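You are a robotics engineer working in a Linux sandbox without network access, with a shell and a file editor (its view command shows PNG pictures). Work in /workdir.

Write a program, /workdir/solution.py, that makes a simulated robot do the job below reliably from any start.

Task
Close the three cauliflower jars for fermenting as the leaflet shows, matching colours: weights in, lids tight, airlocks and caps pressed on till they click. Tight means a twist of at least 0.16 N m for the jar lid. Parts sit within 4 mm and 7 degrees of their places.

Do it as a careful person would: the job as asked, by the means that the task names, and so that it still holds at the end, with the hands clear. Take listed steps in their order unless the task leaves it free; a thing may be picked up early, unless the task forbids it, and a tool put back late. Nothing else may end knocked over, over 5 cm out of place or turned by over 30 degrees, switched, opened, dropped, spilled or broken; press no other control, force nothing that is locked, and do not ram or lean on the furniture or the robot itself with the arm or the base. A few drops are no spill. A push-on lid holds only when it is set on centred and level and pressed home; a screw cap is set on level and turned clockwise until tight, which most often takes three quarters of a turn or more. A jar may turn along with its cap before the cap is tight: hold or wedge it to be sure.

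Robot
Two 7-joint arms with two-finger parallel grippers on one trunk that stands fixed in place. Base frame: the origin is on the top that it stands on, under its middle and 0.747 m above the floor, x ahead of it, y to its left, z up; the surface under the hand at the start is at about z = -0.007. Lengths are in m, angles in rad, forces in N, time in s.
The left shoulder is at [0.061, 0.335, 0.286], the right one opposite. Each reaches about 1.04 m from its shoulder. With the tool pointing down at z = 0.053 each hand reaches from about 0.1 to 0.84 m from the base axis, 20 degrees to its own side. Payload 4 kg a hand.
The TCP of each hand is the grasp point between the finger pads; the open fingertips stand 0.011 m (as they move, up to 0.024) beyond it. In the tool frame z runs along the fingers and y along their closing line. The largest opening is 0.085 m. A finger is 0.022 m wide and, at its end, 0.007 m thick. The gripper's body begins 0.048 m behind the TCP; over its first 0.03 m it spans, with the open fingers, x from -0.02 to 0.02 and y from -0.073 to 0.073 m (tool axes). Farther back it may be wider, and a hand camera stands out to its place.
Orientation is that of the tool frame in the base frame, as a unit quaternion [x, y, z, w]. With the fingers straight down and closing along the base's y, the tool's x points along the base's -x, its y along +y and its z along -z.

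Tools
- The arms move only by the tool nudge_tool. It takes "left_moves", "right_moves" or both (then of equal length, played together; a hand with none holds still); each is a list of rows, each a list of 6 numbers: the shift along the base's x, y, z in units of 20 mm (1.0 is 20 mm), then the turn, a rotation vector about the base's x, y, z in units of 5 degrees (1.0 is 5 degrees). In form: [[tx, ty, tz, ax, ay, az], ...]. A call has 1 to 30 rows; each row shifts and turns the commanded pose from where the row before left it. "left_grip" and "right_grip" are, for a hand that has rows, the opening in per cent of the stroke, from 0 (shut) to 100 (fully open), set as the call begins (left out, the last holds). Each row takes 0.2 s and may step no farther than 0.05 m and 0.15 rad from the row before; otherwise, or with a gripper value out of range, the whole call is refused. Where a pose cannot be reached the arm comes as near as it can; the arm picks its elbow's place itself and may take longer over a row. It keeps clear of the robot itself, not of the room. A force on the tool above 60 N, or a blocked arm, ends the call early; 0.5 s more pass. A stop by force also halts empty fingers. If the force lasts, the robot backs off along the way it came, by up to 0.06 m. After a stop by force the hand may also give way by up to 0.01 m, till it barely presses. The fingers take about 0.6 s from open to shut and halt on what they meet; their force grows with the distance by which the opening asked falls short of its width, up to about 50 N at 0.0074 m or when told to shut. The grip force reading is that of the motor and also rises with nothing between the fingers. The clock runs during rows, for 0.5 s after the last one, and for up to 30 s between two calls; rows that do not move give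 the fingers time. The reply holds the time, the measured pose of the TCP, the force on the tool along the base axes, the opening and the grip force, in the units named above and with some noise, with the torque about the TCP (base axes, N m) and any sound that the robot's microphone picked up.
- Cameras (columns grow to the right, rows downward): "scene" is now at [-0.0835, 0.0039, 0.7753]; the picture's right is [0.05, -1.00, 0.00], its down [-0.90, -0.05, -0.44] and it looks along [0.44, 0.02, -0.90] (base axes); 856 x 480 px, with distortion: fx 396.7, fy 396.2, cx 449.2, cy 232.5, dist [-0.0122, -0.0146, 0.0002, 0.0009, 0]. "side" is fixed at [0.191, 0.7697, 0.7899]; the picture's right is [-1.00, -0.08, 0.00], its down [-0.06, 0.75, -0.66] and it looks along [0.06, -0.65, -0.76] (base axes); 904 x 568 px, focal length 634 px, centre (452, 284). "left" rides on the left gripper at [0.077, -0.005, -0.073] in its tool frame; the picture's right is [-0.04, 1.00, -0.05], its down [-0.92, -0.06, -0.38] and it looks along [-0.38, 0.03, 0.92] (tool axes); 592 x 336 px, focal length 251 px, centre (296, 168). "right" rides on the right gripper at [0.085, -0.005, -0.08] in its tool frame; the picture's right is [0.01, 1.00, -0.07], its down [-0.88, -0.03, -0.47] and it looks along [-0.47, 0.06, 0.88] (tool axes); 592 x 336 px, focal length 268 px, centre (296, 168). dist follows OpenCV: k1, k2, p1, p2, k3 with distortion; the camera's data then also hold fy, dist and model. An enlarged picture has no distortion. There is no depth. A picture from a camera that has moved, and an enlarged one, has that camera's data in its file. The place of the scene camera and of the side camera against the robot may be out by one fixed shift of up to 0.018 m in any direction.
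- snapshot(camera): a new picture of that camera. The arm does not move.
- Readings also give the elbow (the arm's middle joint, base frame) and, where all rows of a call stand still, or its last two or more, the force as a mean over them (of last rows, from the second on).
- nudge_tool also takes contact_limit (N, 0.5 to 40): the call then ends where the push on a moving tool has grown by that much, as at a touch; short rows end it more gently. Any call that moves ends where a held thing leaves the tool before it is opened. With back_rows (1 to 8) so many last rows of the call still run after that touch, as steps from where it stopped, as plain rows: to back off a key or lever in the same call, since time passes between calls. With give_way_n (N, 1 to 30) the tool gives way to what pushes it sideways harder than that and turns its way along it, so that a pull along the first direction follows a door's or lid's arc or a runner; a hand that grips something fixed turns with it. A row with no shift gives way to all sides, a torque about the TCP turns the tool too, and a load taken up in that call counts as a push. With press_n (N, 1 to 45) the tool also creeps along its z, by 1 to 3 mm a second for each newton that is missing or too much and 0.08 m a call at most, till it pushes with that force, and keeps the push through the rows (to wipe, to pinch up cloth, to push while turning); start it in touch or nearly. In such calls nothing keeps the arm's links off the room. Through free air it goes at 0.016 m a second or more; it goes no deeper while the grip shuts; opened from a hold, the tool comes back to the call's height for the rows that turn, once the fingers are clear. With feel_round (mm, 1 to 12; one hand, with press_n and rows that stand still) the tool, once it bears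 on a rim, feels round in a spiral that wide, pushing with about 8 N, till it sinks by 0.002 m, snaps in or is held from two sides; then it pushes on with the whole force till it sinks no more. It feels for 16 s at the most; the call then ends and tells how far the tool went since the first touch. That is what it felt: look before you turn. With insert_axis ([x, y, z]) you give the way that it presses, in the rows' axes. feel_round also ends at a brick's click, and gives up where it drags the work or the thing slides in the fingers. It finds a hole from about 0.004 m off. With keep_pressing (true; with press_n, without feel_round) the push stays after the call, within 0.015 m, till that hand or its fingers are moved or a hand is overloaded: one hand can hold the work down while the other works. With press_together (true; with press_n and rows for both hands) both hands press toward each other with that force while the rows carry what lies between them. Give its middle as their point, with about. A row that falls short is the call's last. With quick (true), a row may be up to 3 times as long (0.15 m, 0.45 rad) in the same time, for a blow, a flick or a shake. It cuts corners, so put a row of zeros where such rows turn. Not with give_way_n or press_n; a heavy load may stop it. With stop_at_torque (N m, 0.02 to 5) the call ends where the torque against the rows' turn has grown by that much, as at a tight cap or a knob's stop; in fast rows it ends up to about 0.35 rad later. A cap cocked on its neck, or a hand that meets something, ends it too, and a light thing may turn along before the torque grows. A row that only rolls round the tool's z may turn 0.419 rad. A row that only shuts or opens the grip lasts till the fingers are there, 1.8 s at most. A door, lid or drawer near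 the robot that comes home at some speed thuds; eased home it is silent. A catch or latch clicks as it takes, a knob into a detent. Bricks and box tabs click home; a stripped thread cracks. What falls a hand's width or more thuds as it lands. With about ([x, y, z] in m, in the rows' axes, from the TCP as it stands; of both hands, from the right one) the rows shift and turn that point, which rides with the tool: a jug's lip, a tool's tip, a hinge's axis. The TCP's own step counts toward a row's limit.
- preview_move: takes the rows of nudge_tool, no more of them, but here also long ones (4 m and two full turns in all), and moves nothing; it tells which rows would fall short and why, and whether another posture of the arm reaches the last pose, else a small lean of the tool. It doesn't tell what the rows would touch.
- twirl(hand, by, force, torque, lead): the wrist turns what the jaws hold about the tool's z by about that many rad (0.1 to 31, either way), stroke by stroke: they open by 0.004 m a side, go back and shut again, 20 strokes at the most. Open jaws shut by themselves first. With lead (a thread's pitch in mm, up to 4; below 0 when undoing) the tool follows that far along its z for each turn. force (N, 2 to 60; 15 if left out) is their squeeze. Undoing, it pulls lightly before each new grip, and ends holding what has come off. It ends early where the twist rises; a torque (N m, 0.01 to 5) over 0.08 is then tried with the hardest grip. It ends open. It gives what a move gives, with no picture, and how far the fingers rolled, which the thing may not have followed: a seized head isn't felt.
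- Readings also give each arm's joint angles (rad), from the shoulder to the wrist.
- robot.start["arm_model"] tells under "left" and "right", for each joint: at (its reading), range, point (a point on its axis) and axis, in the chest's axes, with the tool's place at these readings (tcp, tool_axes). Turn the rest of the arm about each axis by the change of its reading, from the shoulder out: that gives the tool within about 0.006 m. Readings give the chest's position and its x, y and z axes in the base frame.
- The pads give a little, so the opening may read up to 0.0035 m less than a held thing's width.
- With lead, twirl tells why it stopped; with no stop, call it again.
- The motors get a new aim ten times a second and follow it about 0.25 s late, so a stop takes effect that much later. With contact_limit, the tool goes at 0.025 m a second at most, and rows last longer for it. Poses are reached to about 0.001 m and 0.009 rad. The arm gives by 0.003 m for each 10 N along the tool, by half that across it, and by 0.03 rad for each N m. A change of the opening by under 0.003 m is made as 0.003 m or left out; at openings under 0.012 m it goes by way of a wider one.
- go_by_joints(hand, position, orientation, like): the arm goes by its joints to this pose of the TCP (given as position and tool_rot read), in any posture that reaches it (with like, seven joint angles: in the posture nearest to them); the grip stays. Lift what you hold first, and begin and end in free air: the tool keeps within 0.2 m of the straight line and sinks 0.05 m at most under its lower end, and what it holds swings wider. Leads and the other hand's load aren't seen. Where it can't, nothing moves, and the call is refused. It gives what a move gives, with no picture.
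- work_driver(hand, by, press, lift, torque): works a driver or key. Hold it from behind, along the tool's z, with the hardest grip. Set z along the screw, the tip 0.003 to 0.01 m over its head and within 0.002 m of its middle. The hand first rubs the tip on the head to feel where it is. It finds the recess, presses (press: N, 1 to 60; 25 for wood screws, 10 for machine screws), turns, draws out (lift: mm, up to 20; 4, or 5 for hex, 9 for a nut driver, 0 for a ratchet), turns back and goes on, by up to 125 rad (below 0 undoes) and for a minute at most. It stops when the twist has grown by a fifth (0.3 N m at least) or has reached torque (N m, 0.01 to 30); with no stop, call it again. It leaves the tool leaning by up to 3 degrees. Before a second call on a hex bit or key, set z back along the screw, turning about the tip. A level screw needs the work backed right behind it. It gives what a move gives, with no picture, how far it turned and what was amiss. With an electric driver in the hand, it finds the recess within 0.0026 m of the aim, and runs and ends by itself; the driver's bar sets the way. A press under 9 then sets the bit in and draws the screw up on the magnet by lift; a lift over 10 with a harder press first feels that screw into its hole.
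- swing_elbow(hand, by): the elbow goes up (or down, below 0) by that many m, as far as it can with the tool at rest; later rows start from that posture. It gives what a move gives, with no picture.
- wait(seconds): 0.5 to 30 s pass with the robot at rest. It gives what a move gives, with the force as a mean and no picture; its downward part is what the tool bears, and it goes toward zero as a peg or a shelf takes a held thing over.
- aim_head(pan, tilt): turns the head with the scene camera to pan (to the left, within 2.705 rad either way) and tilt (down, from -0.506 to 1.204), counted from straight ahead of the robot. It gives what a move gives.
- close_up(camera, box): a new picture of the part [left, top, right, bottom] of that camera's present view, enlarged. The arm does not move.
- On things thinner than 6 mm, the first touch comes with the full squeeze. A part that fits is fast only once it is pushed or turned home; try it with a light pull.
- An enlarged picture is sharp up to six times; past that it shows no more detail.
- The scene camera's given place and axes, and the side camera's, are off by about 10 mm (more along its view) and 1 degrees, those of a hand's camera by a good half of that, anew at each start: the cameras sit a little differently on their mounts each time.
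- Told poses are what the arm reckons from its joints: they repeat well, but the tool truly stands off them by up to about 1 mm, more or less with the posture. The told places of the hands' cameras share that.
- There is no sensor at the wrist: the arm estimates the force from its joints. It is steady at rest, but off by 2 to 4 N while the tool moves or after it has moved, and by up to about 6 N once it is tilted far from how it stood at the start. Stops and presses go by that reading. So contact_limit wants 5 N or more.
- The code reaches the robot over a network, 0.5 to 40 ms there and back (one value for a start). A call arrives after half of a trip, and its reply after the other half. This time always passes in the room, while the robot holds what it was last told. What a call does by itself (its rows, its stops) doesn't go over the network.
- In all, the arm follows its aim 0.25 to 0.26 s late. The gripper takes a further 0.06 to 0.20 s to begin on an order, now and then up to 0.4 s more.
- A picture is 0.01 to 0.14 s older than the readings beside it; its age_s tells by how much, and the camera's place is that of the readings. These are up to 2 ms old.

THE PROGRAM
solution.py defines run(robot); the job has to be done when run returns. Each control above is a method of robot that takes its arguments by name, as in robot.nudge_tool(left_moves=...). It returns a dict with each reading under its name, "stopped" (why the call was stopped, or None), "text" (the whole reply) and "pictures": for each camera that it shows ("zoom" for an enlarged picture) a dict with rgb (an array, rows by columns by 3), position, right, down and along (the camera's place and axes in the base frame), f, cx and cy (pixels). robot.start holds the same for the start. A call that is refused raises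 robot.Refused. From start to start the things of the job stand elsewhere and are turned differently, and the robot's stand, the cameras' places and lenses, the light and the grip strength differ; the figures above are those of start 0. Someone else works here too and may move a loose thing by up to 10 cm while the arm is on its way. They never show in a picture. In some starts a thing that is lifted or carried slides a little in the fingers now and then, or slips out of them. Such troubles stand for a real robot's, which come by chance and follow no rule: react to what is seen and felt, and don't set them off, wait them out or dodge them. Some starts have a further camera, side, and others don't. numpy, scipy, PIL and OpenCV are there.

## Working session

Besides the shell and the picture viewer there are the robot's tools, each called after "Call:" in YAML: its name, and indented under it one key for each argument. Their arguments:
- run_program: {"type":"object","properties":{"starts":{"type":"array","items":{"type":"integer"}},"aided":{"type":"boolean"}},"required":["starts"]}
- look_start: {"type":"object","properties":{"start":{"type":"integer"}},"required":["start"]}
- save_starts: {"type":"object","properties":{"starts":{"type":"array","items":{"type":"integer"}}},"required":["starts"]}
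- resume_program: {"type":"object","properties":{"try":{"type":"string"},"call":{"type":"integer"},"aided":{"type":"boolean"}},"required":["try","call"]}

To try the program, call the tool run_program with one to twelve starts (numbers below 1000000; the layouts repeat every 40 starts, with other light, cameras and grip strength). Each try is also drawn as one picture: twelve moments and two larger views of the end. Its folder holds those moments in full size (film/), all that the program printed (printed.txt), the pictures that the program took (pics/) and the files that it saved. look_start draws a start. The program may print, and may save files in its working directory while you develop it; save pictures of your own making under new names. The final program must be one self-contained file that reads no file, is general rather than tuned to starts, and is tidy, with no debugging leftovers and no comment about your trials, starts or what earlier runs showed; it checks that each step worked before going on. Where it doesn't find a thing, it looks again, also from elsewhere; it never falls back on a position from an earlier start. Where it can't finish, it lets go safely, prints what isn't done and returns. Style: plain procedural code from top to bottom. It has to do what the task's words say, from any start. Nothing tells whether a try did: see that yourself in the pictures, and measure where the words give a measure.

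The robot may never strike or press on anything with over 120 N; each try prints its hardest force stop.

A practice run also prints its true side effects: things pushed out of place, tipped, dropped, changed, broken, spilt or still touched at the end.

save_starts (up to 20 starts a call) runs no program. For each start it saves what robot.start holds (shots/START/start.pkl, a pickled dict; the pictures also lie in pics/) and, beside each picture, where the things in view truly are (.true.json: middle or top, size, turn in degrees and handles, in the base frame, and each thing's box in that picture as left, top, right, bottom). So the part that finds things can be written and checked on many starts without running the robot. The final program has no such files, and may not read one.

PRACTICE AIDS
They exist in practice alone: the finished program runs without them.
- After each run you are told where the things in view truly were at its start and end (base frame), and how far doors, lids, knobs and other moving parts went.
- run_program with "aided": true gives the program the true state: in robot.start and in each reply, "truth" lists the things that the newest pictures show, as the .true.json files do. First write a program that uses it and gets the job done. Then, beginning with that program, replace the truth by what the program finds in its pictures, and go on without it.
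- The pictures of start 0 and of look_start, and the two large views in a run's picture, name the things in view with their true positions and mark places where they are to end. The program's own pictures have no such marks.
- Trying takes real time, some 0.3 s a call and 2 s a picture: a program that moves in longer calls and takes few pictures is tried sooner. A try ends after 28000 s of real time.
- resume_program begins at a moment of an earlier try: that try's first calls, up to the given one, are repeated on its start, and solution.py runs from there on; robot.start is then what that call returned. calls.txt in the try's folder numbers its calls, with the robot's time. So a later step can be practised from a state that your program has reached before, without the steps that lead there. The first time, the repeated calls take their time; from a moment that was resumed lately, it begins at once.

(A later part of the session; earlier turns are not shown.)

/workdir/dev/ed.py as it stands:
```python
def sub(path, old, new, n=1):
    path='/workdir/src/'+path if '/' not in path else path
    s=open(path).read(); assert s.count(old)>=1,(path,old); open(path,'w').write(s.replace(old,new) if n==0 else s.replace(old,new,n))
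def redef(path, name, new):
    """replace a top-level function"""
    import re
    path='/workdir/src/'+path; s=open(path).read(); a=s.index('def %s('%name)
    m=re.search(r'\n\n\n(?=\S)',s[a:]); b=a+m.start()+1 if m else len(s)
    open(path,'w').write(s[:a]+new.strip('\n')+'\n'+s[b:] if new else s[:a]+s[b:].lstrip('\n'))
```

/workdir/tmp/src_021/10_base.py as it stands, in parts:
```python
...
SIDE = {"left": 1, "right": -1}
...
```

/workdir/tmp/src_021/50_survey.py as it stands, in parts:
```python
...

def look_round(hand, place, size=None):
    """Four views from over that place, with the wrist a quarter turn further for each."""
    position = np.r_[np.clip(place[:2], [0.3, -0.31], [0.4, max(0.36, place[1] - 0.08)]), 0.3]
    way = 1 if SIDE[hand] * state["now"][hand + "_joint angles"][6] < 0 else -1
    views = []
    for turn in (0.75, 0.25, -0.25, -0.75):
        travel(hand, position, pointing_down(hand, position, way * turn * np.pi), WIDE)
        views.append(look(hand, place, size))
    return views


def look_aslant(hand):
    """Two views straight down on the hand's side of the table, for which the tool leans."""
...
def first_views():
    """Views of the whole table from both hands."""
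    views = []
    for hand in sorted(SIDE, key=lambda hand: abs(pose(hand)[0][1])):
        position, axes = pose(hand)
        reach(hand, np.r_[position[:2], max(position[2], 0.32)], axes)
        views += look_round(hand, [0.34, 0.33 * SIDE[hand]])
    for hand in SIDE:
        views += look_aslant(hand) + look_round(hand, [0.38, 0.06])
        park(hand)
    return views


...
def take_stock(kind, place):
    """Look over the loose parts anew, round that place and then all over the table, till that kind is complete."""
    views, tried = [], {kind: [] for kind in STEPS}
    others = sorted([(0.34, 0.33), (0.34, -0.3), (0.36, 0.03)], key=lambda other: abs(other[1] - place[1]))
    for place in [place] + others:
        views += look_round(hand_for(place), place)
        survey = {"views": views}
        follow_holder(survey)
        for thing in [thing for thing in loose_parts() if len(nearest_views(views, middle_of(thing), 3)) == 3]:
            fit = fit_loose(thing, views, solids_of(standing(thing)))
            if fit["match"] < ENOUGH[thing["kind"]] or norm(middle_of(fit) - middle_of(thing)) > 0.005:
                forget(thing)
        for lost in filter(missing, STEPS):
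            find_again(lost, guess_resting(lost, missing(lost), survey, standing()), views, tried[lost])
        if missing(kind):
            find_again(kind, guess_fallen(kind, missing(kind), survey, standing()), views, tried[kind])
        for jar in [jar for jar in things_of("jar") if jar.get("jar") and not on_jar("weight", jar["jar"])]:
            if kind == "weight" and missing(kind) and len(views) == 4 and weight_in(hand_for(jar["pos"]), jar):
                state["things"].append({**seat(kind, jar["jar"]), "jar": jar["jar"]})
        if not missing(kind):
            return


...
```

```bash
cd /workdir && python3 - <<'E'
exec(open('dev/ed.py').read())
sub('50_survey.py','[0.4, max(0.36, place[1] - 0.08)]','[0.4, 0.54]')
sub('50_survey.py','''    for hand in SIDE:
        views += look_aslant(hand) + look_round(hand, [0.38, 0.06])
''','''    views += look_round("left", FAR_LEFT)
    for hand in SIDE:
        views += look_aslant(hand) + look_round(hand, MIDDLE)
''')
sub('50_survey.py','look_round(hand, [0.34, 0.33 * SIDE[hand]])','look_round(hand, AHEAD[hand])')
sub('50_survey.py','''

def look_round(''','''# The places from over which the table is surveyed.
AHEAD, MIDDLE, FAR_LEFT = {"left": (0.34, 0.3), "right": (0.34, -0.31)}, (0.38, 0.06), (0.34, 0.5)


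def look_round(''')
sub('50_survey.py','sorted([(0.34, 0.33), (0.34, -0.3), (0.36, 0.03)], key','sorted([*AHEAD.values(), MIDDLE, FAR_LEFT], key')
E
sed -n 1,26p src/50_survey.py; ./build.sh dev
```

```text
# ---------------------------------------------------------------- taking stock

STEPS = ("jar", "weight", "lid", "airlock", "cap")
SEAT = {"jar": 0.014, "weight": 0.103, "lid": 0.109, "airlock": 0.1275, "cap": 0.1875}  # the foot's height at the end
# For each part: how far over its final height it is let go or first rests, and how far it has gone in by then.
FIT = {"jar": (0.0, 0.022), "weight": (0.012, 0.009), "lid": (0.006, 0.009),
       "airlock": (0.001, 0.0115), "cap": (0.001, 0.008)}
# The places from over which the table is surveyed.
AHEAD, MIDDLE, FAR_LEFT = {"left": (0.34, 0.3), "right": (0.34, -0.31)}, (0.38, 0.06), (0.34, 0.5)


def look_round(hand, place, size=None):
    """Four views from over that place, with the wrist a quarter turn further for each."""
    position = np.r_[np.clip(place[:2], [0.3, -0.31], [0.4, 0.54]), 0.3]
    way = 1 if SIDE[hand] * state["now"][hand + "_joint angles"][6] < 0 else -1
    views = []
    for turn in (0.75, 0.25, -0.25, -0.75):
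        travel(hand, position, pointing_down(hand, position, way * turn * np.pi), WIDE)
        views.append(look(hand, place, size))
    return views


def look_aslant(hand):
    """Two views straight down on the hand's side of the table, for which the tool leans."""
1811 solution.py
```

Call:
run_program:
  starts: [20,23,24,65,105,66,126,135]
  aided: true

```text
start 20: the program ran to its end; ended at 979 s after 487 calls; force stops 0; side effects: none; picture: runs/025_start20/film.png
truly, at the start (base frame, m): jar holder middle [0.351, 0.161, 0.01], turned -89.0 degrees; turmeric cauliflower jar middle [0.255, 0.337, 0.055], turned -115.0 degrees; pickle weight middle [0.225, 0.525, 0.009], turned 125.0 degrees; beet cauliflower jar middle [0.351, 0.466, 0.055], turned 153.0 degrees; pickle weight middle [0.308, -0.112, 0.009], turned -109.0 degrees; chilli cauliflower jar middle [0.351, 0.567, 0.055], turned -74.0 degrees; pickle weight middle [0.35, 0.36, 0.009], turned 120.0 degrees; jar lid middle [0.333, -0.216, 0.015], turned 133.0 degrees; airlock middle [0.472, -0.035, 0.015], turned -168.0 degrees; airlock cap middle [0.27, -0.229, 0.006], turned 0.0 degrees; jar lid middle [0.369, -0.133, 0.015], turned -60.0 degrees; airlock middle [0.446, -0.142, 0.041], turned -92.0 degrees; airlock cap middle [0.283, -0.018, 0.006], turned -35.0 degrees; jar lid middle [0.34, -0.055, 0.015], turned 165.0 degrees; airlock middle [0.471, -0.196, 0.015], turned 21.0 degrees; airlock cap middle [0.262, 0.468, 0.006], turned -169.0 degrees
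truly, at the end (base frame, m): jar holder middle [0.35, 0.161, 0.01], turned -90.0 degrees; turmeric cauliflower jar middle [0.35, 0.249, 0.061], turned -92.0 degrees; pickle weight middle [0.349, 0.073, 0.104], turned 35.0 degrees; beet cauliflower jar middle [0.35, 0.161, 0.061], turned 0.0 degrees; pickle weight middle [0.35, 0.249, 0.104], turned -94.0 degrees; chilli cauliflower jar middle [0.35, 0.073, 0.061], turned 178.0 degrees; pickle weight middle [0.35, 0.161, 0.104], turned 76.0 degrees; jar lid middle [0.35, 0.249, 0.116], turned -3.0 degrees; airlock middle [0.35, 0.249, 0.154], turned -161.0 degrees; airlock cap middle [0.35, 0.249, 0.186], turned -89.0 degrees; jar lid middle [0.35, 0.161, 0.116], turned 165.0 degrees; airlock middle [0.35, 0.161, 0.154], turned -68.0 degrees; airlock cap middle [0.35, 0.161, 0.186], turned -12.0 degrees; jar lid middle [0.35, 0.073, 0.116], turned 7.0 degrees; airlock middle [0.35, 0.073, 0.154], turned -122.0 degrees; airlock cap middle [0.35, 0.073, 0.186], turned 124.0 degrees
yellow jar: stopped in row 5 (left hand): the held thing left the tool; the commanded pose is now the measured one.
yellow airlock: it has been moved.
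The yellow jar is closed.
The purple jar is closed.
The red jar is closed.

start 23: the program ran to its end; ended at 1235 s after 586 calls; force stops 0; side effects: none; picture: runs/025_start23/film.png
truly, at the start (base frame, m): jar holder middle [0.322, 0.049, 0.015], turned 4.0 degrees; turmeric cauliflower jar middle [0.37, 0.301, 0.06], turned 159.0 degrees; pickle weight middle [0.314, 0.427, 0.015], turned 110.0 degrees; beet cauliflower jar middle [0.402, 0.204, 0.06], turned 23.0 degrees; pickle weight middle [0.244, 0.287, 0.011], turned 169.0 degrees; chilli cauliflower jar middle [0.46, 0.411, 0.06], turned -166.0 degrees; pickle weight middle [0.23, -0.141, 0.015], turned -57.0 degrees; jar lid middle [0.291, -0.366, 0.02], turned -178.0 degrees; airlock middle [0.494, -0.125, 0.012], turned -130.0 degrees; airlock cap middle [0.273, 0.227, 0.011], turned -44.0 degrees; jar lid middle [0.342, -0.175, 0.02], turned -32.0 degrees; airlock middle [0.423, -0.234, 0.02], turned 62.0 degrees; airlock cap middle [0.229, -0.247, 0.011], turned -147.0 degrees; jar lid middle [0.315, -0.266, 0.02], turned 161.0 degrees; airlock middle [0.368, -0.336, 0.02], turned 111.0 degrees; airlock cap middle [0.222, -0.32, 0.011], turned -171.0 degrees
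truly, at the end (base frame, m): jar holder middle [0.322, 0.049, 0.015], turned 4.0 degrees; turmeric cauliflower jar middle [0.233, 0.044, 0.066], turned 93.0 degrees; pickle weight middle [0.233, 0.044, 0.11], turned 25.0 degrees; beet cauliflower jar middle [0.322, 0.048, 0.066], turned 92.0 degrees; pickle weight middle [0.323, 0.047, 0.11], turned 127.0 degrees; chilli cauliflower jar middle [0.41, 0.055, 0.066], turned -177.0 degrees; pickle weight middle [0.409, 0.055, 0.11], turned -78.0 degrees; jar lid middle [0.233, 0.044, 0.122], turned 74.0 degrees; airlock middle [0.233, 0.044, 0.159], turned 81.0 degrees; airlock cap middle [0.233, 0.044, 0.191], turned -86.0 degrees; jar lid middle [0.322, 0.048, 0.122], turned -142.0 degrees; airlock middle [0.322, 0.048, 0.159], turned -30.0 degrees; airlock cap middle [0.229, -0.247, 0.011], turned -147.0 degrees; jar lid middle [0.41, 0.055, 0.122], turned 26.0 degrees; airlock middle [0.41, 0.055, 0.159], turned -127.0 degrees; airlock cap middle [0.41, 0.055, 0.191], turned -123.0 degrees
purple weight: stopped in row 7 (right hand): the held thing left the tool; the commanded pose is now the measured one.
purple cap: the cap isn't where it should be.
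purple cap: the cap isn't where it should be.
purple cap: it isn't to be found.
The yellow jar is closed.
The purple jar is not done; it lacks: cap.
The red jar is closed.

start 24: the program ran to its end; ended at 1414 s after 685 calls; force stops 0; side effects: none; picture: runs/025_start24/film.png
truly, at the start (base frame, m): jar holder middle [0.284, 0.043, 0.017], turned -86.0 degrees; turmeric cauliflower jar middle [0.231, 0.443, 0.062], turned 77.0 degrees; pickle weight middle [0.227, -0.271, 0.016], turned -24.0 degrees; beet cauliflower jar middle [0.279, 0.348, 0.062], turned 94.0 degrees; pickle weight middle [0.179, 0.328, 0.016], turned 166.0 degrees; chilli cauliflower jar middle [0.333, 0.43, 0.062], turned -139.0 degrees; pickle weight middle [0.168, 0.202, 0.008], turned 156.0 degrees; jar lid middle [0.316, -0.343, 0.022], turned 85.0 degrees; airlock middle [0.39, -0.183, 0.022], turned 65.0 degrees; airlock cap middle [0.168, 0.453, 0.013], turned 160.0 degrees; jar lid middle [0.282, -0.148, 0.022], turned 67.0 degrees; airlock middle [0.475, -0.219, 0.014], turned -46.0 degrees; airlock cap middle [0.202, -0.33, 0.013], turned -164.0 degrees; jar lid middle [0.337, -0.231, 0.022], turned 139.0 degrees; airlock middle [0.383, -0.309, 0.022], turned -57.0 degrees; airlock cap middle [0.162, -0.126, 0.005], turned -79.0 degrees
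truly, at the end (base frame, m): jar holder middle [0.282, 0.043, 0.017], turned -88.0 degrees; turmeric cauliflower jar middle [0.279, 0.13, 0.068], turned 1.0 degrees; pickle weight middle [0.278, 0.131, 0.111], turned 0.0 degrees; beet cauliflower jar middle [0.281, 0.043, 0.068], turned 1.0 degrees; pickle weight middle [0.281, 0.043, 0.111], turned 142.0 degrees; chilli cauliflower jar middle [0.284, -0.045, 0.068], turned 91.0 degrees; pickle weight middle [0.284, -0.045, 0.111], turned 155.0 degrees; jar lid middle [0.279, 0.13, 0.123], turned -26.0 degrees; airlock middle [0.279, 0.13, 0.161], turned -120.0 degrees; airlock cap middle [0.279, 0.13, 0.193], turned 116.0 degrees; jar lid middle [0.281, 0.043, 0.123], turned 0.0 degrees; airlock middle [0.281, 0.043, 0.161], turned -120.0 degrees; airlock cap middle [0.281, 0.043, 0.193], turned -115.0 degrees; jar lid middle [0.284, -0.045, 0.123], turned -16.0 degrees; airlock middle [0.284, -0.045, 0.161], turned -17.0 degrees; airlock cap middle [0.284, -0.045, 0.193], turned 172.0 degrees
yellow jar: the holder isn't where it should be.
red airlock: the airlock isn't where it should be.
The yellow jar is closed.
The purple jar is closed.
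The red jar is closed.

start 65: the program ran to its end; ended at 925 s after 482 calls; force stops 0; side effects: none; picture: runs/025_start65/film.png
truly, at the start (base frame, m): jar holder middle [0.331, -0.003, 0.018], turned -107.0 degrees; turmeric cauliflower jar middle [0.44, 0.184, 0.063], turned 167.0 degrees; pickle weight middle [0.24, -0.358, 0.018], turned 12.0 degrees; beet cauliflower jar middle [0.334, 0.38, 0.063], turned 129.0 degrees; pickle weight middle [0.364, 0.223, 0.018], turned 71.0 degrees; chilli cauliflower jar middle [0.466, 0.378, 0.063], turned -155.0 degrees; pickle weight middle [0.254, 0.165, 0.01], turned -163.0 degrees; jar lid middle [0.333, -0.368, 0.023], turned 53.0 degrees; airlock middle [0.401, -0.154, 0.015], turned -172.0 degrees; airlock cap middle [0.296, 0.249, 0.014], turned 159.0 degrees; jar lid middle [0.366, -0.227, 0.023], turned -60.0 degrees; airlock middle [0.438, -0.323, 0.023], turned -10.0 degrees; airlock cap middle [0.229, -0.264, 0.014], turned 64.0 degrees; jar lid middle [0.35, -0.295, 0.023], turned -86.0 degrees; airlock middle [0.414, -0.375, 0.023], turned -147.0 degrees; airlock cap middle [0.196, -0.169, 0.006], turned -162.0 degrees
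truly, at the end (base frame, m): jar holder middle [0.33, -0.003, 0.018], turned -109.0 degrees; turmeric cauliflower jar middle [0.359, 0.081, 0.069], turned 161.0 degrees; pickle weight middle [0.301, -0.085, 0.113], turned 57.0 degrees; beet cauliflower jar middle [0.33, -0.002, 0.069], turned -20.0 degrees; pickle weight middle [0.358, 0.08, 0.113], turned 56.0 degrees; chilli cauliflower jar middle [0.301, -0.085, 0.069], turned 160.0 degrees; pickle weight middle [0.33, -0.002, 0.113], turned -159.0 degrees; jar lid middle [0.359, 0.081, 0.124], turned -103.0 degrees; airlock middle [0.359, 0.081, 0.162], turned -130.0 degrees; airlock cap middle [0.359, 0.081, 0.194], turned 143.0 degrees; jar lid middle [0.33, -0.002, 0.124], turned 146.0 degrees; airlock middle [0.33, -0.002, 0.162], turned -139.0 degrees; airlock cap middle [0.33, -0.002, 0.194], turned 93.0 degrees; jar lid middle [0.301, -0.085, 0.124], turned 143.0 degrees; airlock middle [0.301, -0.085, 0.162], turned -140.0 degrees; airlock cap middle [0.301, -0.085, 0.194], turned -133.0 degrees
The yellow jar is closed.
The purple jar is closed.
The red jar is closed.

start 105: the program ran to its end; ended at 995 s after 525 calls; force stops 0; side effects: none; picture: runs/025_start105/film.png
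truly, at the start (base frame, m): jar holder middle [0.331, -0.003, 0.018], turned -107.0 degrees; turmeric cauliflower jar middle [0.44, 0.184, 0.063], turned 167.0 degrees; pickle weight middle [0.24, -0.358, 0.018], turned 12.0 degrees; beet cauliflower jar middle [0.334, 0.38, 0.063], turned 129.0 degrees; pickle weight middle [0.364, 0.223, 0.018], turned 71.0 degrees; chilli cauliflower jar middle [0.466, 0.378, 0.063], turned -155.0 degrees; pickle weight middle [0.254, 0.165, 0.01], turned -163.0 degrees; jar lid middle [0.333, -0.368, 0.023], turned 53.0 degrees; airlock middle [0.401, -0.154, 0.015], turned -172.0 degrees; airlock cap middle [0.296, 0.249, 0.014], turned 159.0 degrees; jar lid middle [0.366, -0.227, 0.023], turned -60.0 degrees; airlock middle [0.438, -0.323, 0.023], turned -10.0 degrees; airlock cap middle [0.229, -0.264, 0.014], turned 64.0 degrees; jar lid middle [0.35, -0.295, 0.023], turned -86.0 degrees; airlock middle [0.414, -0.375, 0.023], turned -147.0 degrees; airlock cap middle [0.196, -0.169, 0.006], turned -162.0 degrees
truly, at the end (base frame, m): jar holder middle [0.331, -0.003, 0.018], turned -107.0 degrees; turmeric cauliflower jar middle [0.355, 0.081, 0.069], turned 163.0 degrees; pickle weight middle [0.305, -0.088, 0.113], turned 64.0 degrees; beet cauliflower jar middle [0.331, -0.003, 0.069], turned -18.0 degrees; pickle weight middle [0.355, 0.081, 0.113], turned 57.0 degrees; chilli cauliflower jar middle [0.306, -0.087, 0.069], turned 163.0 degrees; pickle weight middle [0.332, -0.002, 0.113], turned -155.0 degrees; jar lid middle [0.355, 0.081, 0.124], turned -100.0 degrees; airlock middle [0.355, 0.081, 0.162], turned -128.0 degrees; airlock cap middle [0.355, 0.081, 0.194], turned 143.0 degrees; jar lid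 middle [0.331, -0.003, 0.124], turned 124.0 degrees; airlock middle [0.331, -0.003, 0.162], turned 70.0 degrees; airlock cap middle [0.331, -0.003, 0.194], turned 93.0 degrees; jar lid middle [0.306, -0.087, 0.124], turned 142.0 degrees; airlock middle [0.306, -0.087, 0.162], turned -141.0 degrees; airlock cap middle [0.306, -0.087, 0.194], turned -133.0 degrees
purple airlock: the airlock isn't where it should be.
The yellow jar is closed.
The purple jar is closed.
The red jar is closed.

start 66: the program ran to its end; ended at 881 s after 458 calls; force stops 0; side effects: none; picture: runs/025_start66/film.png
truly, at the start (base frame, m): jar holder middle [0.357, 0.044, 0.017], turned 82.0 degrees; turmeric cauliflower jar middle [0.371, 0.425, 0.062], turned 81.0 degrees; pickle weight middle [0.291, -0.227, 0.017], turned -137.0 degrees; beet cauliflower jar middle [0.39, 0.229, 0.062], turned -172.0 degrees; pickle weight middle [0.274, 0.319, 0.017], turned 97.0 degrees; chilli cauliflower jar middle [0.362, 0.326, 0.062], turned -41.0 degrees; pickle weight middle [0.418, 0.323, 0.017], turned 18.0 degrees; jar lid middle [0.369, -0.354, 0.022], turned 53.0 degrees; airlock middle [0.44, -0.124, 0.022], turned -38.0 degrees; airlock cap middle [0.263, 0.267, 0.013], turned 160.0 degrees; jar lid middle [0.352, -0.16, 0.022], turned 180.0 degrees; airlock middle [0.481, -0.263, 0.025], turned 39.0 degrees; airlock cap middle [0.276, -0.329, 0.013], turned -50.0 degrees; jar lid middle [0.358, -0.23, 0.022], turned 66.0 degrees; airlock middle [0.458, -0.332, 0.048], turned -88.0 degrees; airlock cap middle [0.241, -0.153, 0.013], turned 25.0 degrees
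truly, at the end (base frame, m): jar holder middle [0.357, 0.045, 0.017], turned 81.0 degrees; turmeric cauliflower jar middle [0.344, -0.043, 0.068], turned -8.0 degrees; pickle weight middle [0.356, 0.044, 0.112], turned -127.0 degrees; beet cauliflower jar middle [0.357, 0.045, 0.068], turned 170.0 degrees; pickle weight middle [0.345, -0.043, 0.112], turned 17.0 degrees; chilli cauliflower jar middle [0.369, 0.132, 0.068], turned -99.0 degrees; pickle weight middle [0.368, 0.132, 0.112], turned -19.0 degrees; jar lid middle [0.344, -0.043, 0.124], turned -68.0 degrees; airlock middle [0.344, -0.043, 0.161], turned -154.0 degrees; airlock cap middle [0.344, -0.043, 0.193], turned 152.0 degrees; jar lid middle [0.357, 0.045, 0.124], turned 58.0 degrees; airlock middle [0.357, 0.045, 0.161], turned -150.0 degrees; airlock cap middle [0.357, 0.045, 0.193], turned 9.0 degrees; jar lid middle [0.369, 0.132, 0.124], turned -78.0 degrees; airlock middle [0.369, 0.132, 0.161], turned -29.0 degrees; airlock cap middle [0.369, 0.132, 0.193], turned 41.0 degrees
The yellow jar is closed.
The purple jar is closed.
The red jar is closed.

start 126: the program ran to its end; ended at 1341 s after 573 calls; force stops 0; side effects: none; picture: runs/025_start126/film.png
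truly, at the start (base frame, m): jar holder middle [0.285, -0.045, 0.018], turned -23.0 degrees; turmeric cauliflower jar middle [0.344, 0.232, 0.063], turned -41.0 degrees; pickle weight middle [0.254, 0.238, 0.018], turned -151.0 degrees; beet cauliflower jar middle [0.307, 0.164, 0.063], turned -115.0 degrees; pickle weight middle [0.193, 0.217, 0.018], turned 60.0 degrees; chilli cauliflower jar middle [0.358, 0.322, 0.063], turned -119.0 degrees; pickle weight middle [0.283, -0.401, 0.018], turned 99.0 degrees; jar lid middle [0.374, -0.26, 0.024], turned -131.0 degrees; airlock middle [0.292, -0.318, 0.024], turned -87.0 degrees; airlock cap middle [0.249, -0.27, 0.014], turned -94.0 degrees; jar lid middle [0.374, -0.462, 0.024], turned -57.0 degrees; airlock middle [0.479, -0.319, 0.023], turned -176.0 degrees; airlock cap middle [0.267, 0.354, 0.014], turned 149.0 degrees; jar lid middle [0.37, -0.344, 0.024], turned -76.0 degrees; airlock middle [0.464, -0.396, 0.024], turned -127.0 degrees; airlock cap middle [0.223, -0.205, 0.006], turned 91.0 degrees
truly, at the end (base frame, m): jar holder middle [0.283, -0.047, 0.018], turned -26.0 degrees; turmeric cauliflower jar middle [0.204, -0.009, 0.069], turned -117.0 degrees; pickle weight middle [0.205, -0.01, 0.113], turned -179.0 degrees; beet cauliflower jar middle [0.283, -0.047, 0.069], turned -117.0 degrees; pickle weight middle [0.284, -0.047, 0.113], turned 53.0 degrees; chilli cauliflower jar middle [0.338, 0.32, 0.037], turned -64.0 degrees; pickle weight middle [0.282, -0.401, 0.018], turned 99.0 degrees; jar lid middle [0.204, -0.009, 0.125], turned 90.0 degrees; airlock middle [0.204, -0.009, 0.162], turned -147.0 degrees; airlock cap middle [0.204, -0.009, 0.194], turned -50.0 degrees; jar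 lid middle [0.283, -0.047, 0.125], turned -151.0 degrees; airlock middle [0.283, -0.047, 0.162], turned -150.0 degrees; airlock cap middle [0.283, -0.047, 0.194], turned 11.0 degrees; jar lid middle [0.37, -0.344, 0.024], turned -76.0 degrees; airlock middle [0.464, -0.395, 0.024], turned -127.0 degrees; airlock cap middle [0.223, -0.205, 0.006], turned 91.0 degrees
red jar: stopped in row 7 (left hand): the held thing left the tool; the commanded pose is now the measured one.
red jar: a finger has met something.
red jar: stopped in row 6 (left hand): the held thing left the tool; the commanded pose is now the measured one.
red jar: a finger has met something.
red jar: a finger has met something.
purple cap: a finger has met something.
purple cap: a finger has met something.
The yellow jar is closed.
The purple jar is closed.
The red jar is not done; it lacks: jar, weight, lid, airlock, cap.

start 135: the program ran to its end; ended at 989 s after 508 calls; force stops 0; side effects: none; picture: runs/025_start135/film.png
truly, at the start (base frame, m): jar holder middle [0.235, 0.005, 0.009], turned -3.0 degrees; turmeric cauliflower jar middle [0.293, 0.308, 0.054], turned -173.0 degrees; pickle weight middle [0.248, 0.358, 0.009], turned -133.0 degrees; beet cauliflower jar middle [0.307, 0.206, 0.054], turned 4.0 degrees; pickle weight middle [0.153, -0.279, 0.009], turned 74.0 degrees; chilli cauliflower jar middle [0.373, 0.366, 0.05], turned 177.0 degrees; pickle weight middle [0.154, 0.239, 0.009], turned 83.0 degrees; jar lid middle [0.283, -0.274, 0.014], turned -30.0 degrees; airlock middle [0.358, -0.333, 0.014], turned -97.0 degrees; airlock cap middle [0.161, -0.218, 0.005], turned -180.0 degrees; jar lid middle [0.357, -0.128, 0.006], turned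 -79.0 degrees; airlock middle [0.239, -0.194, 0.014], turned -143.0 degrees; airlock cap middle [0.149, -0.384, 0.005], turned -58.0 degrees; jar lid middle [0.237, -0.384, 0.014], turned 113.0 degrees; airlock middle [0.346, -0.376, 0.04], turned -176.0 degrees; airlock cap middle [0.18, 0.287, 0.005], turned -171.0 degrees
truly, at the end (base frame, m): jar holder middle [0.235, 0.005, 0.009], turned -3.0 degrees; turmeric cauliflower jar middle [0.147, 0.009, 0.06], turned 177.0 degrees; pickle weight middle [0.234, 0.006, 0.104], turned 153.0 degrees; beet cauliflower jar middle [0.234, 0.005, 0.06], turned -5.0 degrees; pickle weight middle [0.147, 0.01, 0.104], turned 70.0 degrees; chilli cauliflower jar middle [0.322, -0.001, 0.06], turned 176.0 degrees; pickle weight middle [0.322, -0.002, 0.104], turned 172.0 degrees; jar lid middle [0.147, 0.009, 0.116], turned -123.0 degrees; airlock middle [0.147, 0.009, 0.153], turned 164.0 degrees; airlock cap middle [0.147, 0.009, 0.185], turned 156.0 degrees; jar lid middle [0.234, 0.005, 0.116], turned 143.0 degrees; airlock middle [0.234, 0.005, 0.153], turned -141.0 degrees; airlock cap middle [0.234, 0.005, 0.185], turned -85.0 degrees; jar lid middle [0.322, -0.001, 0.116], turned 19.0 degrees; airlock middle [0.322, -0.001, 0.153], turned -110.0 degrees; airlock cap middle [0.322, -0.001, 0.185], turned -174.0 degrees
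The yellow jar is closed.
The purple jar is closed.
The red jar is closed.
```

```bash
cd /workdir && wc -l src/*.py && cat src/10_base.py src/20_shapes.py src/30_view.py
```

```text
   83 src/10_base.py
  189 src/20_shapes.py
   37 src/30_view.py
   91 src/32_calib.py
  115 src/34_fit.py
   41 src/35_colour.py
  254 src/36_find.py
  183 src/40_arms.py
  188 src/50_survey.py
  173 src/60_plan.py
  160 src/70_handle.py
  202 src/80_job.py
 1716 total
"""Close three cauliflower jars for fermenting, as the leaflet shows.

The hand cameras are calibrated from a survey of the table. The parts are found by
matching their known outlines to the edges in the pictures. Then the jars go into
the holder and take their weights, lids, airlocks and caps, colour by colour.
"""
import functools
import itertools
import re

import cv2
import numpy as np
from scipy.optimize import least_squares, linear_sum_assignment
from scipy.spatial.transform import Rotation

UP = np.array([0.0, 0.0, 1.0])
SIDE = {"left": 1, "right": -1}
OTHER = {"left": "right", "right": "left"}
COLOURS = ("yellow", "purple", "red")

# What the program knows at present: the robot, its last readings, the corrections of
# the cameras, the height of the table and the things on it.
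state = {}


class Trouble(Exception):
    """A step has not worked."""


class Refusal(Trouble):
    """The robot has refused a call."""


# ---------------------------------------------------------------- geometry

def rot(vector):
    return Rotation.from_rotvec(np.array(vector, float)).as_matrix()


def rotvec(matrix):
    return Rotation.from_matrix(matrix).as_rotvec()


def norm(vector):
    return np.linalg.norm(vector, axis=-1)


def unit(vector):
    vector = np.asarray(vector, float)
    return vector / np.maximum(norm(vector), 1e-12)[..., None]


def wrap(angle, period=2 * np.pi):
    return (angle + period / 2) % period - period / 2


def heading(vector):
    return np.arctan2(vector[1], vector[0])


def level(angle):
    """The horizontal unit vector of that heading."""
    return np.array([np.cos(angle), np.sin(angle), 0.0])


def swing(a, b):
    """The shortest turn from direction a to direction b, as a rotation vector."""
    across = np.cross(a, b)
    if norm(across) < 1e-9:
        return np.zeros(3) if np.dot(a, b) > 0 else np.pi * unit(np.cross(a, [0.6, 0.7, 0.4]))
    return unit(across) * np.arctan2(norm(across), np.dot(a, b))


def frame(z, x):
    """Axes with this z, and with their x as near to the given one as can be."""
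    z = unit(z)
    y = unit(np.cross(z, x))
    return np.column_stack([np.cross(y, z), y, z])


def slant(axis):
    """The angle between a direction and straight up."""
    return np.arccos(np.clip(axis[2], -1, 1))


# ---------------------------------------------------------------- shapes

def prism(half_x, half_y, foot, top, x=0.0, y=0.0, corner=0.0):
    """An upright block: its middle, its half sizes and the radius of its upright edges."""
    return np.array([x, y, (foot + top) / 2]), np.array([half_x, half_y, (top - foot) / 2]), corner


def tube(radius, foot, top, x=0.0, y=0.0):
    return prism(radius, radius, foot, top, x, y, radius)


BOARD, BEVEL = 0.008, 0.0002
POCKETS = dict(zip(COLOURS, (-0.088, 0.0, 0.088)))

# The bodies of the things, each about the middle of its foot, and the flat marks on them.
BODIES = {
    "holder": [prism(0.13425, 0.04525, 0, 0.036)],
    "jar": [prism(0.029, 0.029, 0.0032, 0.0846, corner=0.0115), tube(0.0234, 0.0886, 0.1098)],
    "weight": [tube(0.019, 0, 0.0075), tube(0.0075, 0.0075, 0.02)],
    "lid": [tube(0.0275, 0, 0.019), tube(0.011, 0.019, 0.031)],
    "airlock": [tube(0.00475, 0, 0.013), tube(0.0155, 0.018, 0.0375), tube(0.0155, 0.0375, 0.069)],
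    "cap": [tube(0.019, 0, 0.013)],
    "small board": [prism(0.1, 0.127, 0, BOARD)],
    "large board": [prism(0.123, 0.127, 0, BOARD)],
    "stands": [tube(0.011, BOARD, 0.028, x, 0.0905) for x in POCKETS.values()],
    "press": [tube(0.004, 0.027, 0.25, x) for x in (-0.097, 0.097)] + [prism(0.125, 0.081, 0, 0.027, corner=0.004)],
}
MARKS = {
    "holder": [prism(0.0305, 0.0305, 0.036, 0.036, x) for x in POCKETS.values()]
              + [prism(0.025, 0.0045, 0.036, 0.036, x, -0.038) for x in POCKETS.values()],
    "jar": [tube(0.0203, 0.1097, 0.1097), prism(0.026, 0.026, 0, 0, corner=0.009)],
    "stands": [tube(0.006, 0.028, 0.028, x, 0.0905) for x in POCKETS.values()],
    "press": [tube(0.075, 0.027, 0.027)],
}
# The small parts are bevelled, so their edges are given one by one: radius and height in mm.
RINGS = {
    "weight": [(17, 0), (18.8, 2), (18.7, 7.4), (7.3, 8.1), (6.7, 20)],
    "lid": [(24, 0.1), (27.6, 0.4), (26.7, 18.8), (10.8, 19.2), (10.9, 30.8)],
    "airlock": [(3.6, 0.2), (4.9, 13.2), (9.8, 13.3), (15.5, 18.2), (15.4, 37.5), (15.3, 68.7)],
    "cap": [(15.9, 0.1), (18.8, 0.3), (17.8, 12.9)],
}
LABEL = np.array([[29.1, -18, 28.5], [29.1, 18, 28.5], [29.1, 18, 44.3], [29.1, -18, 44.3]]) / 1000


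def make_thing(kind, position, axes, colour=None):
    return {"kind": kind, "colour": colour, "pos": np.array(position, float), "axes": np.array(axes, float)}


def point_on(thing, height):
    """The point on a thing's axis at that height over its foot."""
    return thing["pos"] + height * thing["axes"][:, 2]


def length_of(kind):
    middle, half, _ = BODIES[kind][-1]
    return middle[2] + half[2]


def middle_of(thing):
    return point_on(thing, length_of(thing["kind"]) / 2)


def placed(prisms, position, axes):
    """Solids in the base frame: middle, axes, half sizes and corner radius."""
    return [(position + axes @ middle, axes, half, corner) for middle, half, corner in prisms]


def solids_of(things):
    return [solid for thing in things for solid in placed(BODIES[thing["kind"]], thing["pos"], thing["axes"])]


def fingertip(width):
    """How far the fingertips stand beyond the TCP at that opening."""
    return np.sqrt(0.057 ** 2 - (width / 2 - 0.0052) ** 2) - 0.0324


def fingers(width):
    """The fingers and their linkage in the tool's frame."""
    tip, half = fingertip(width), width / 2
    knuckle = min(half + 0.04, 0.075)
    return [part for side in (-1, 1) for part in (
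        prism(0.011, 0.0035, tip - 0.0375, tip, 0, side * (half + 0.0035)),
        prism(0.011, 0.0065, tip - 0.04, tip - 0.006, 0, side * (half + 0.0065)),
        prism(0.02, (knuckle - half) / 2, -0.05, tip - 0.04, 0, side * (knuckle + half) / 2))]


# The rest of the hand: palm, camera with its bracket, camera module and wrist.
HAND_BODY = [prism(0.02, 0.06, -0.08, -0.048), prism(0.079, 0.022, -0.125, -0.072, 0.025),
             prism(0.062, 0.048, -0.165, -0.125, 0.022), tube(0.045, -0.35, -0.075)]


@functools.cache
def hand_dots(width):
    """Points all through the hand at that opening, in the tool's frame."""
    clouds = []
    for parts, step in ((fingers(width), (0.007, 0.007, 0.015)), (HAND_BODY, (0.015, 0.015, 0.06))):
        for middle, half, corner in parts:
            ticks = [np.linspace(-h, h, int(2 * h / s) + 2) for h, s in zip(half, step)]
            grid = np.array(list(itertools.product(*ticks)))
            clouds.append(middle + (grid[norm(grid[:, :2]) < corner + 0.003] if corner else grid))
    return np.vstack(clouds)


def distance_to(solids, points):
    """The distance of each point from the nearest solid; below 0 inside one."""
    nearest = np.full(points.shape[:-1], 1.0)
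    for middle, axes, half, corner in solids:
        x, y, z = np.moveaxis(np.abs((points - middle) @ axes) - half + [corner, corner, 0], -1, 0)
        flat = np.hypot(np.maximum(x, 0), np.maximum(y, 0)) + np.minimum(np.maximum(x, y), 0) - corner
        full = np.hypot(np.maximum(flat, 0), np.maximum(z, 0)) + np.minimum(np.maximum(flat, z), 0)
        nearest = np.minimum(nearest, full)
    return nearest


def hidden(points, eye, solids, grow):
    """Which points the solids, grown by that much, hide from the eye."""
    result = np.zeros(len(points), bool)
    centre = points.mean(0)
    spread, sight = norm(points - centre).max(), eye - centre
    for middle, axes, half, corner in solids:
        share = np.clip((middle - centre) @ sight / (sight @ sight), 0, 1)
        if norm(centre + share * sight - middle) > spread + norm(half) + grow:
            continue
        start, way = (points - middle) @ axes, (eye - points) @ axes + 1e-9
        ends = np.array([-half - grow - start, half + grow - start]) / way
        enter, leave = ends.min(0).max(1), ends.max(0).min(1)
        if corner >= half[0]:
            square = norm(way[:, :2]) ** 2
            nearest = -(start[:, :2] * way[:, :2]).sum(1) / square
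            chord = np.sqrt(np.maximum(nearest ** 2 - (norm(start[:, :2]) ** 2 - (corner + grow) ** 2) / square, 0))
            enter, leave = np.maximum(enter, nearest - chord), np.minimum(leave, nearest + chord)
        enter, leave = np.maximum(enter, 0), np.minimum(leave, 0.9)
        if 0 < corner < half[0]:
            halfway = points + (enter + leave)[:, None] / 2 * (eye - points)
            leave[distance_to([(middle, axes, half, corner)], halfway) > grow] = 0
        result |= enter < leave
    return result


def rim(middle, half, corner, inset=0.0):
    """The closed line round a prism at half its height."""
    angles = np.radians(np.arange(0.5, 361, 1.0))
    outward = np.column_stack([np.cos(angles), np.sin(angles), 0 * angles])
    return middle + np.sign(outward) * (half - corner) + outward * max(corner - inset, 1e-6)


def dots(line, step):
    """Evenly spaced rows of point and direction along a line."""
    run = np.r_[0, np.cumsum(norm(np.diff(line, axis=0)))]
    count = int(np.clip(run[-1] / step, 2, 80))
    stops = (np.arange(count) + 0.5) / count * run[-1]
    before, at, after = (np.column_stack([np.interp(stops + lag, run, column) for column in line.T])
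                         for lag in (-3e-4, 0, 3e-4))
    return np.hstack([at, unit(after - before)])


@functools.cache
def fixed_edges(kind):
    """The edges of a kind of thing that are the same from wherever it is seen."""
    lines = [rim(*mark) for mark in MARKS.get(kind, [])]
    lines += [rim(*tube(radius, height, height)) / 1000 for radius, height in RINGS.get(kind, [])]
    for middle, half, corner in [] if kind in RINGS else BODIES[kind]:
        lines += [rim(middle, half, corner, BEVEL) + end * (half[2] - BEVEL) * UP for end in (-1, 1)]
    if kind == "jar":
        lines += [LABEL[[0, 1, 2, 3, 0]] @ rot(UP * k * np.pi / 2) for k in range(4)]
    return np.vstack([dots(line, 0.003) for line in lines])


def outline(thing):
    """Points along all edges of a thing."""
    return thing["pos"] + fixed_edges(thing["kind"])[:, :3] @ thing["axes"].T


def edges(thing, eye, others=()):
    """Points and directions of the edges of a thing that the eye sees past the other solids."""
    rows = [fixed_edges(thing["kind"])]
    own_eye = (eye - thing["pos"]) @ thing["axes"]
    for middle, half, corner in BODIES[thing["kind"]]:
        line, sight = rim(middle, half, corner), middle - own_eye
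        if norm(sight[:2]) > 2 * norm(half[:2]):
            bearings = wrap(heading((line - own_eye).T) - heading(sight))
            rows += [dots(line[k] + np.outer([-1, 1], half[2] * UP), 0.003 * norm(sight) / norm(sight[:2]))
                     for k in (bearings.argmin(), bearings.argmax())]
    rows = np.vstack(rows)
    points, directions = thing["pos"] + rows[:, :3] @ thing["axes"].T, rows[:, 3:] @ thing["axes"].T
    seen = ~hidden(points, eye, solids_of([thing]), -2 * BEVEL) & ~hidden(points, eye, others, 0.001)
    return points[seen], directions[seen]


# ---------------------------------------------------------------- pictures

def make_view(picture, hand, tcp, tool, width):
    """A picture of a hand camera with all that is needed to measure in it."""
    axes = np.column_stack([picture["right"], picture["down"], picture["along"]])
    # In these tones a change of colour counts for more than a shadow, in bright and dim light alike.
    tones = 1.5 * np.log(cv2.GaussianBlur(picture["rgb"].astype(np.float32), (0, 0), 0.8) / 180 + 1 / 3)
    tones -= 0.5 * tones.mean(2, keepdims=True)
    view = {"hand": hand, "rgb": picture["rgb"], "tones": tones, "f": picture["f"],
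            "centre": np.array([picture["cx"], picture["cy"]]) - 0.5,
            "cover": placed(fingers(width), tcp, tool),
            "told": (np.array(picture["position"], float), Rotation.from_matrix(axes).as_matrix())}
    correct(view)
    return view


def correct(view):
    origin, axes = view["told"]
    mount = state["mount"][view["hand"]]
    view["o"], view["R"] = origin + axes @ mount[:3], axes @ rot(mount[3:])


def project(view, points):
    local = (points - view["o"]) @ view["R"]
    return local[..., :2] / np.maximum(local[..., 2:], 1e-3) * view["f"] + view["centre"]


def inside(view, pixels, margin=2):
    height, width = view["rgb"].shape[:2]
    return np.all((pixels >= margin) & (pixels <= [width - 1 - margin, height - 1 - margin]), axis=-1)


def sample(image, pixels):
    """The image's values at these pixels, which come as rows by columns by 2."""
    return cv2.remap(image, pixels.astype(np.float32), None, cv2.INTER_LINEAR, borderMode=cv2.BORDER_REPLICATE)
```

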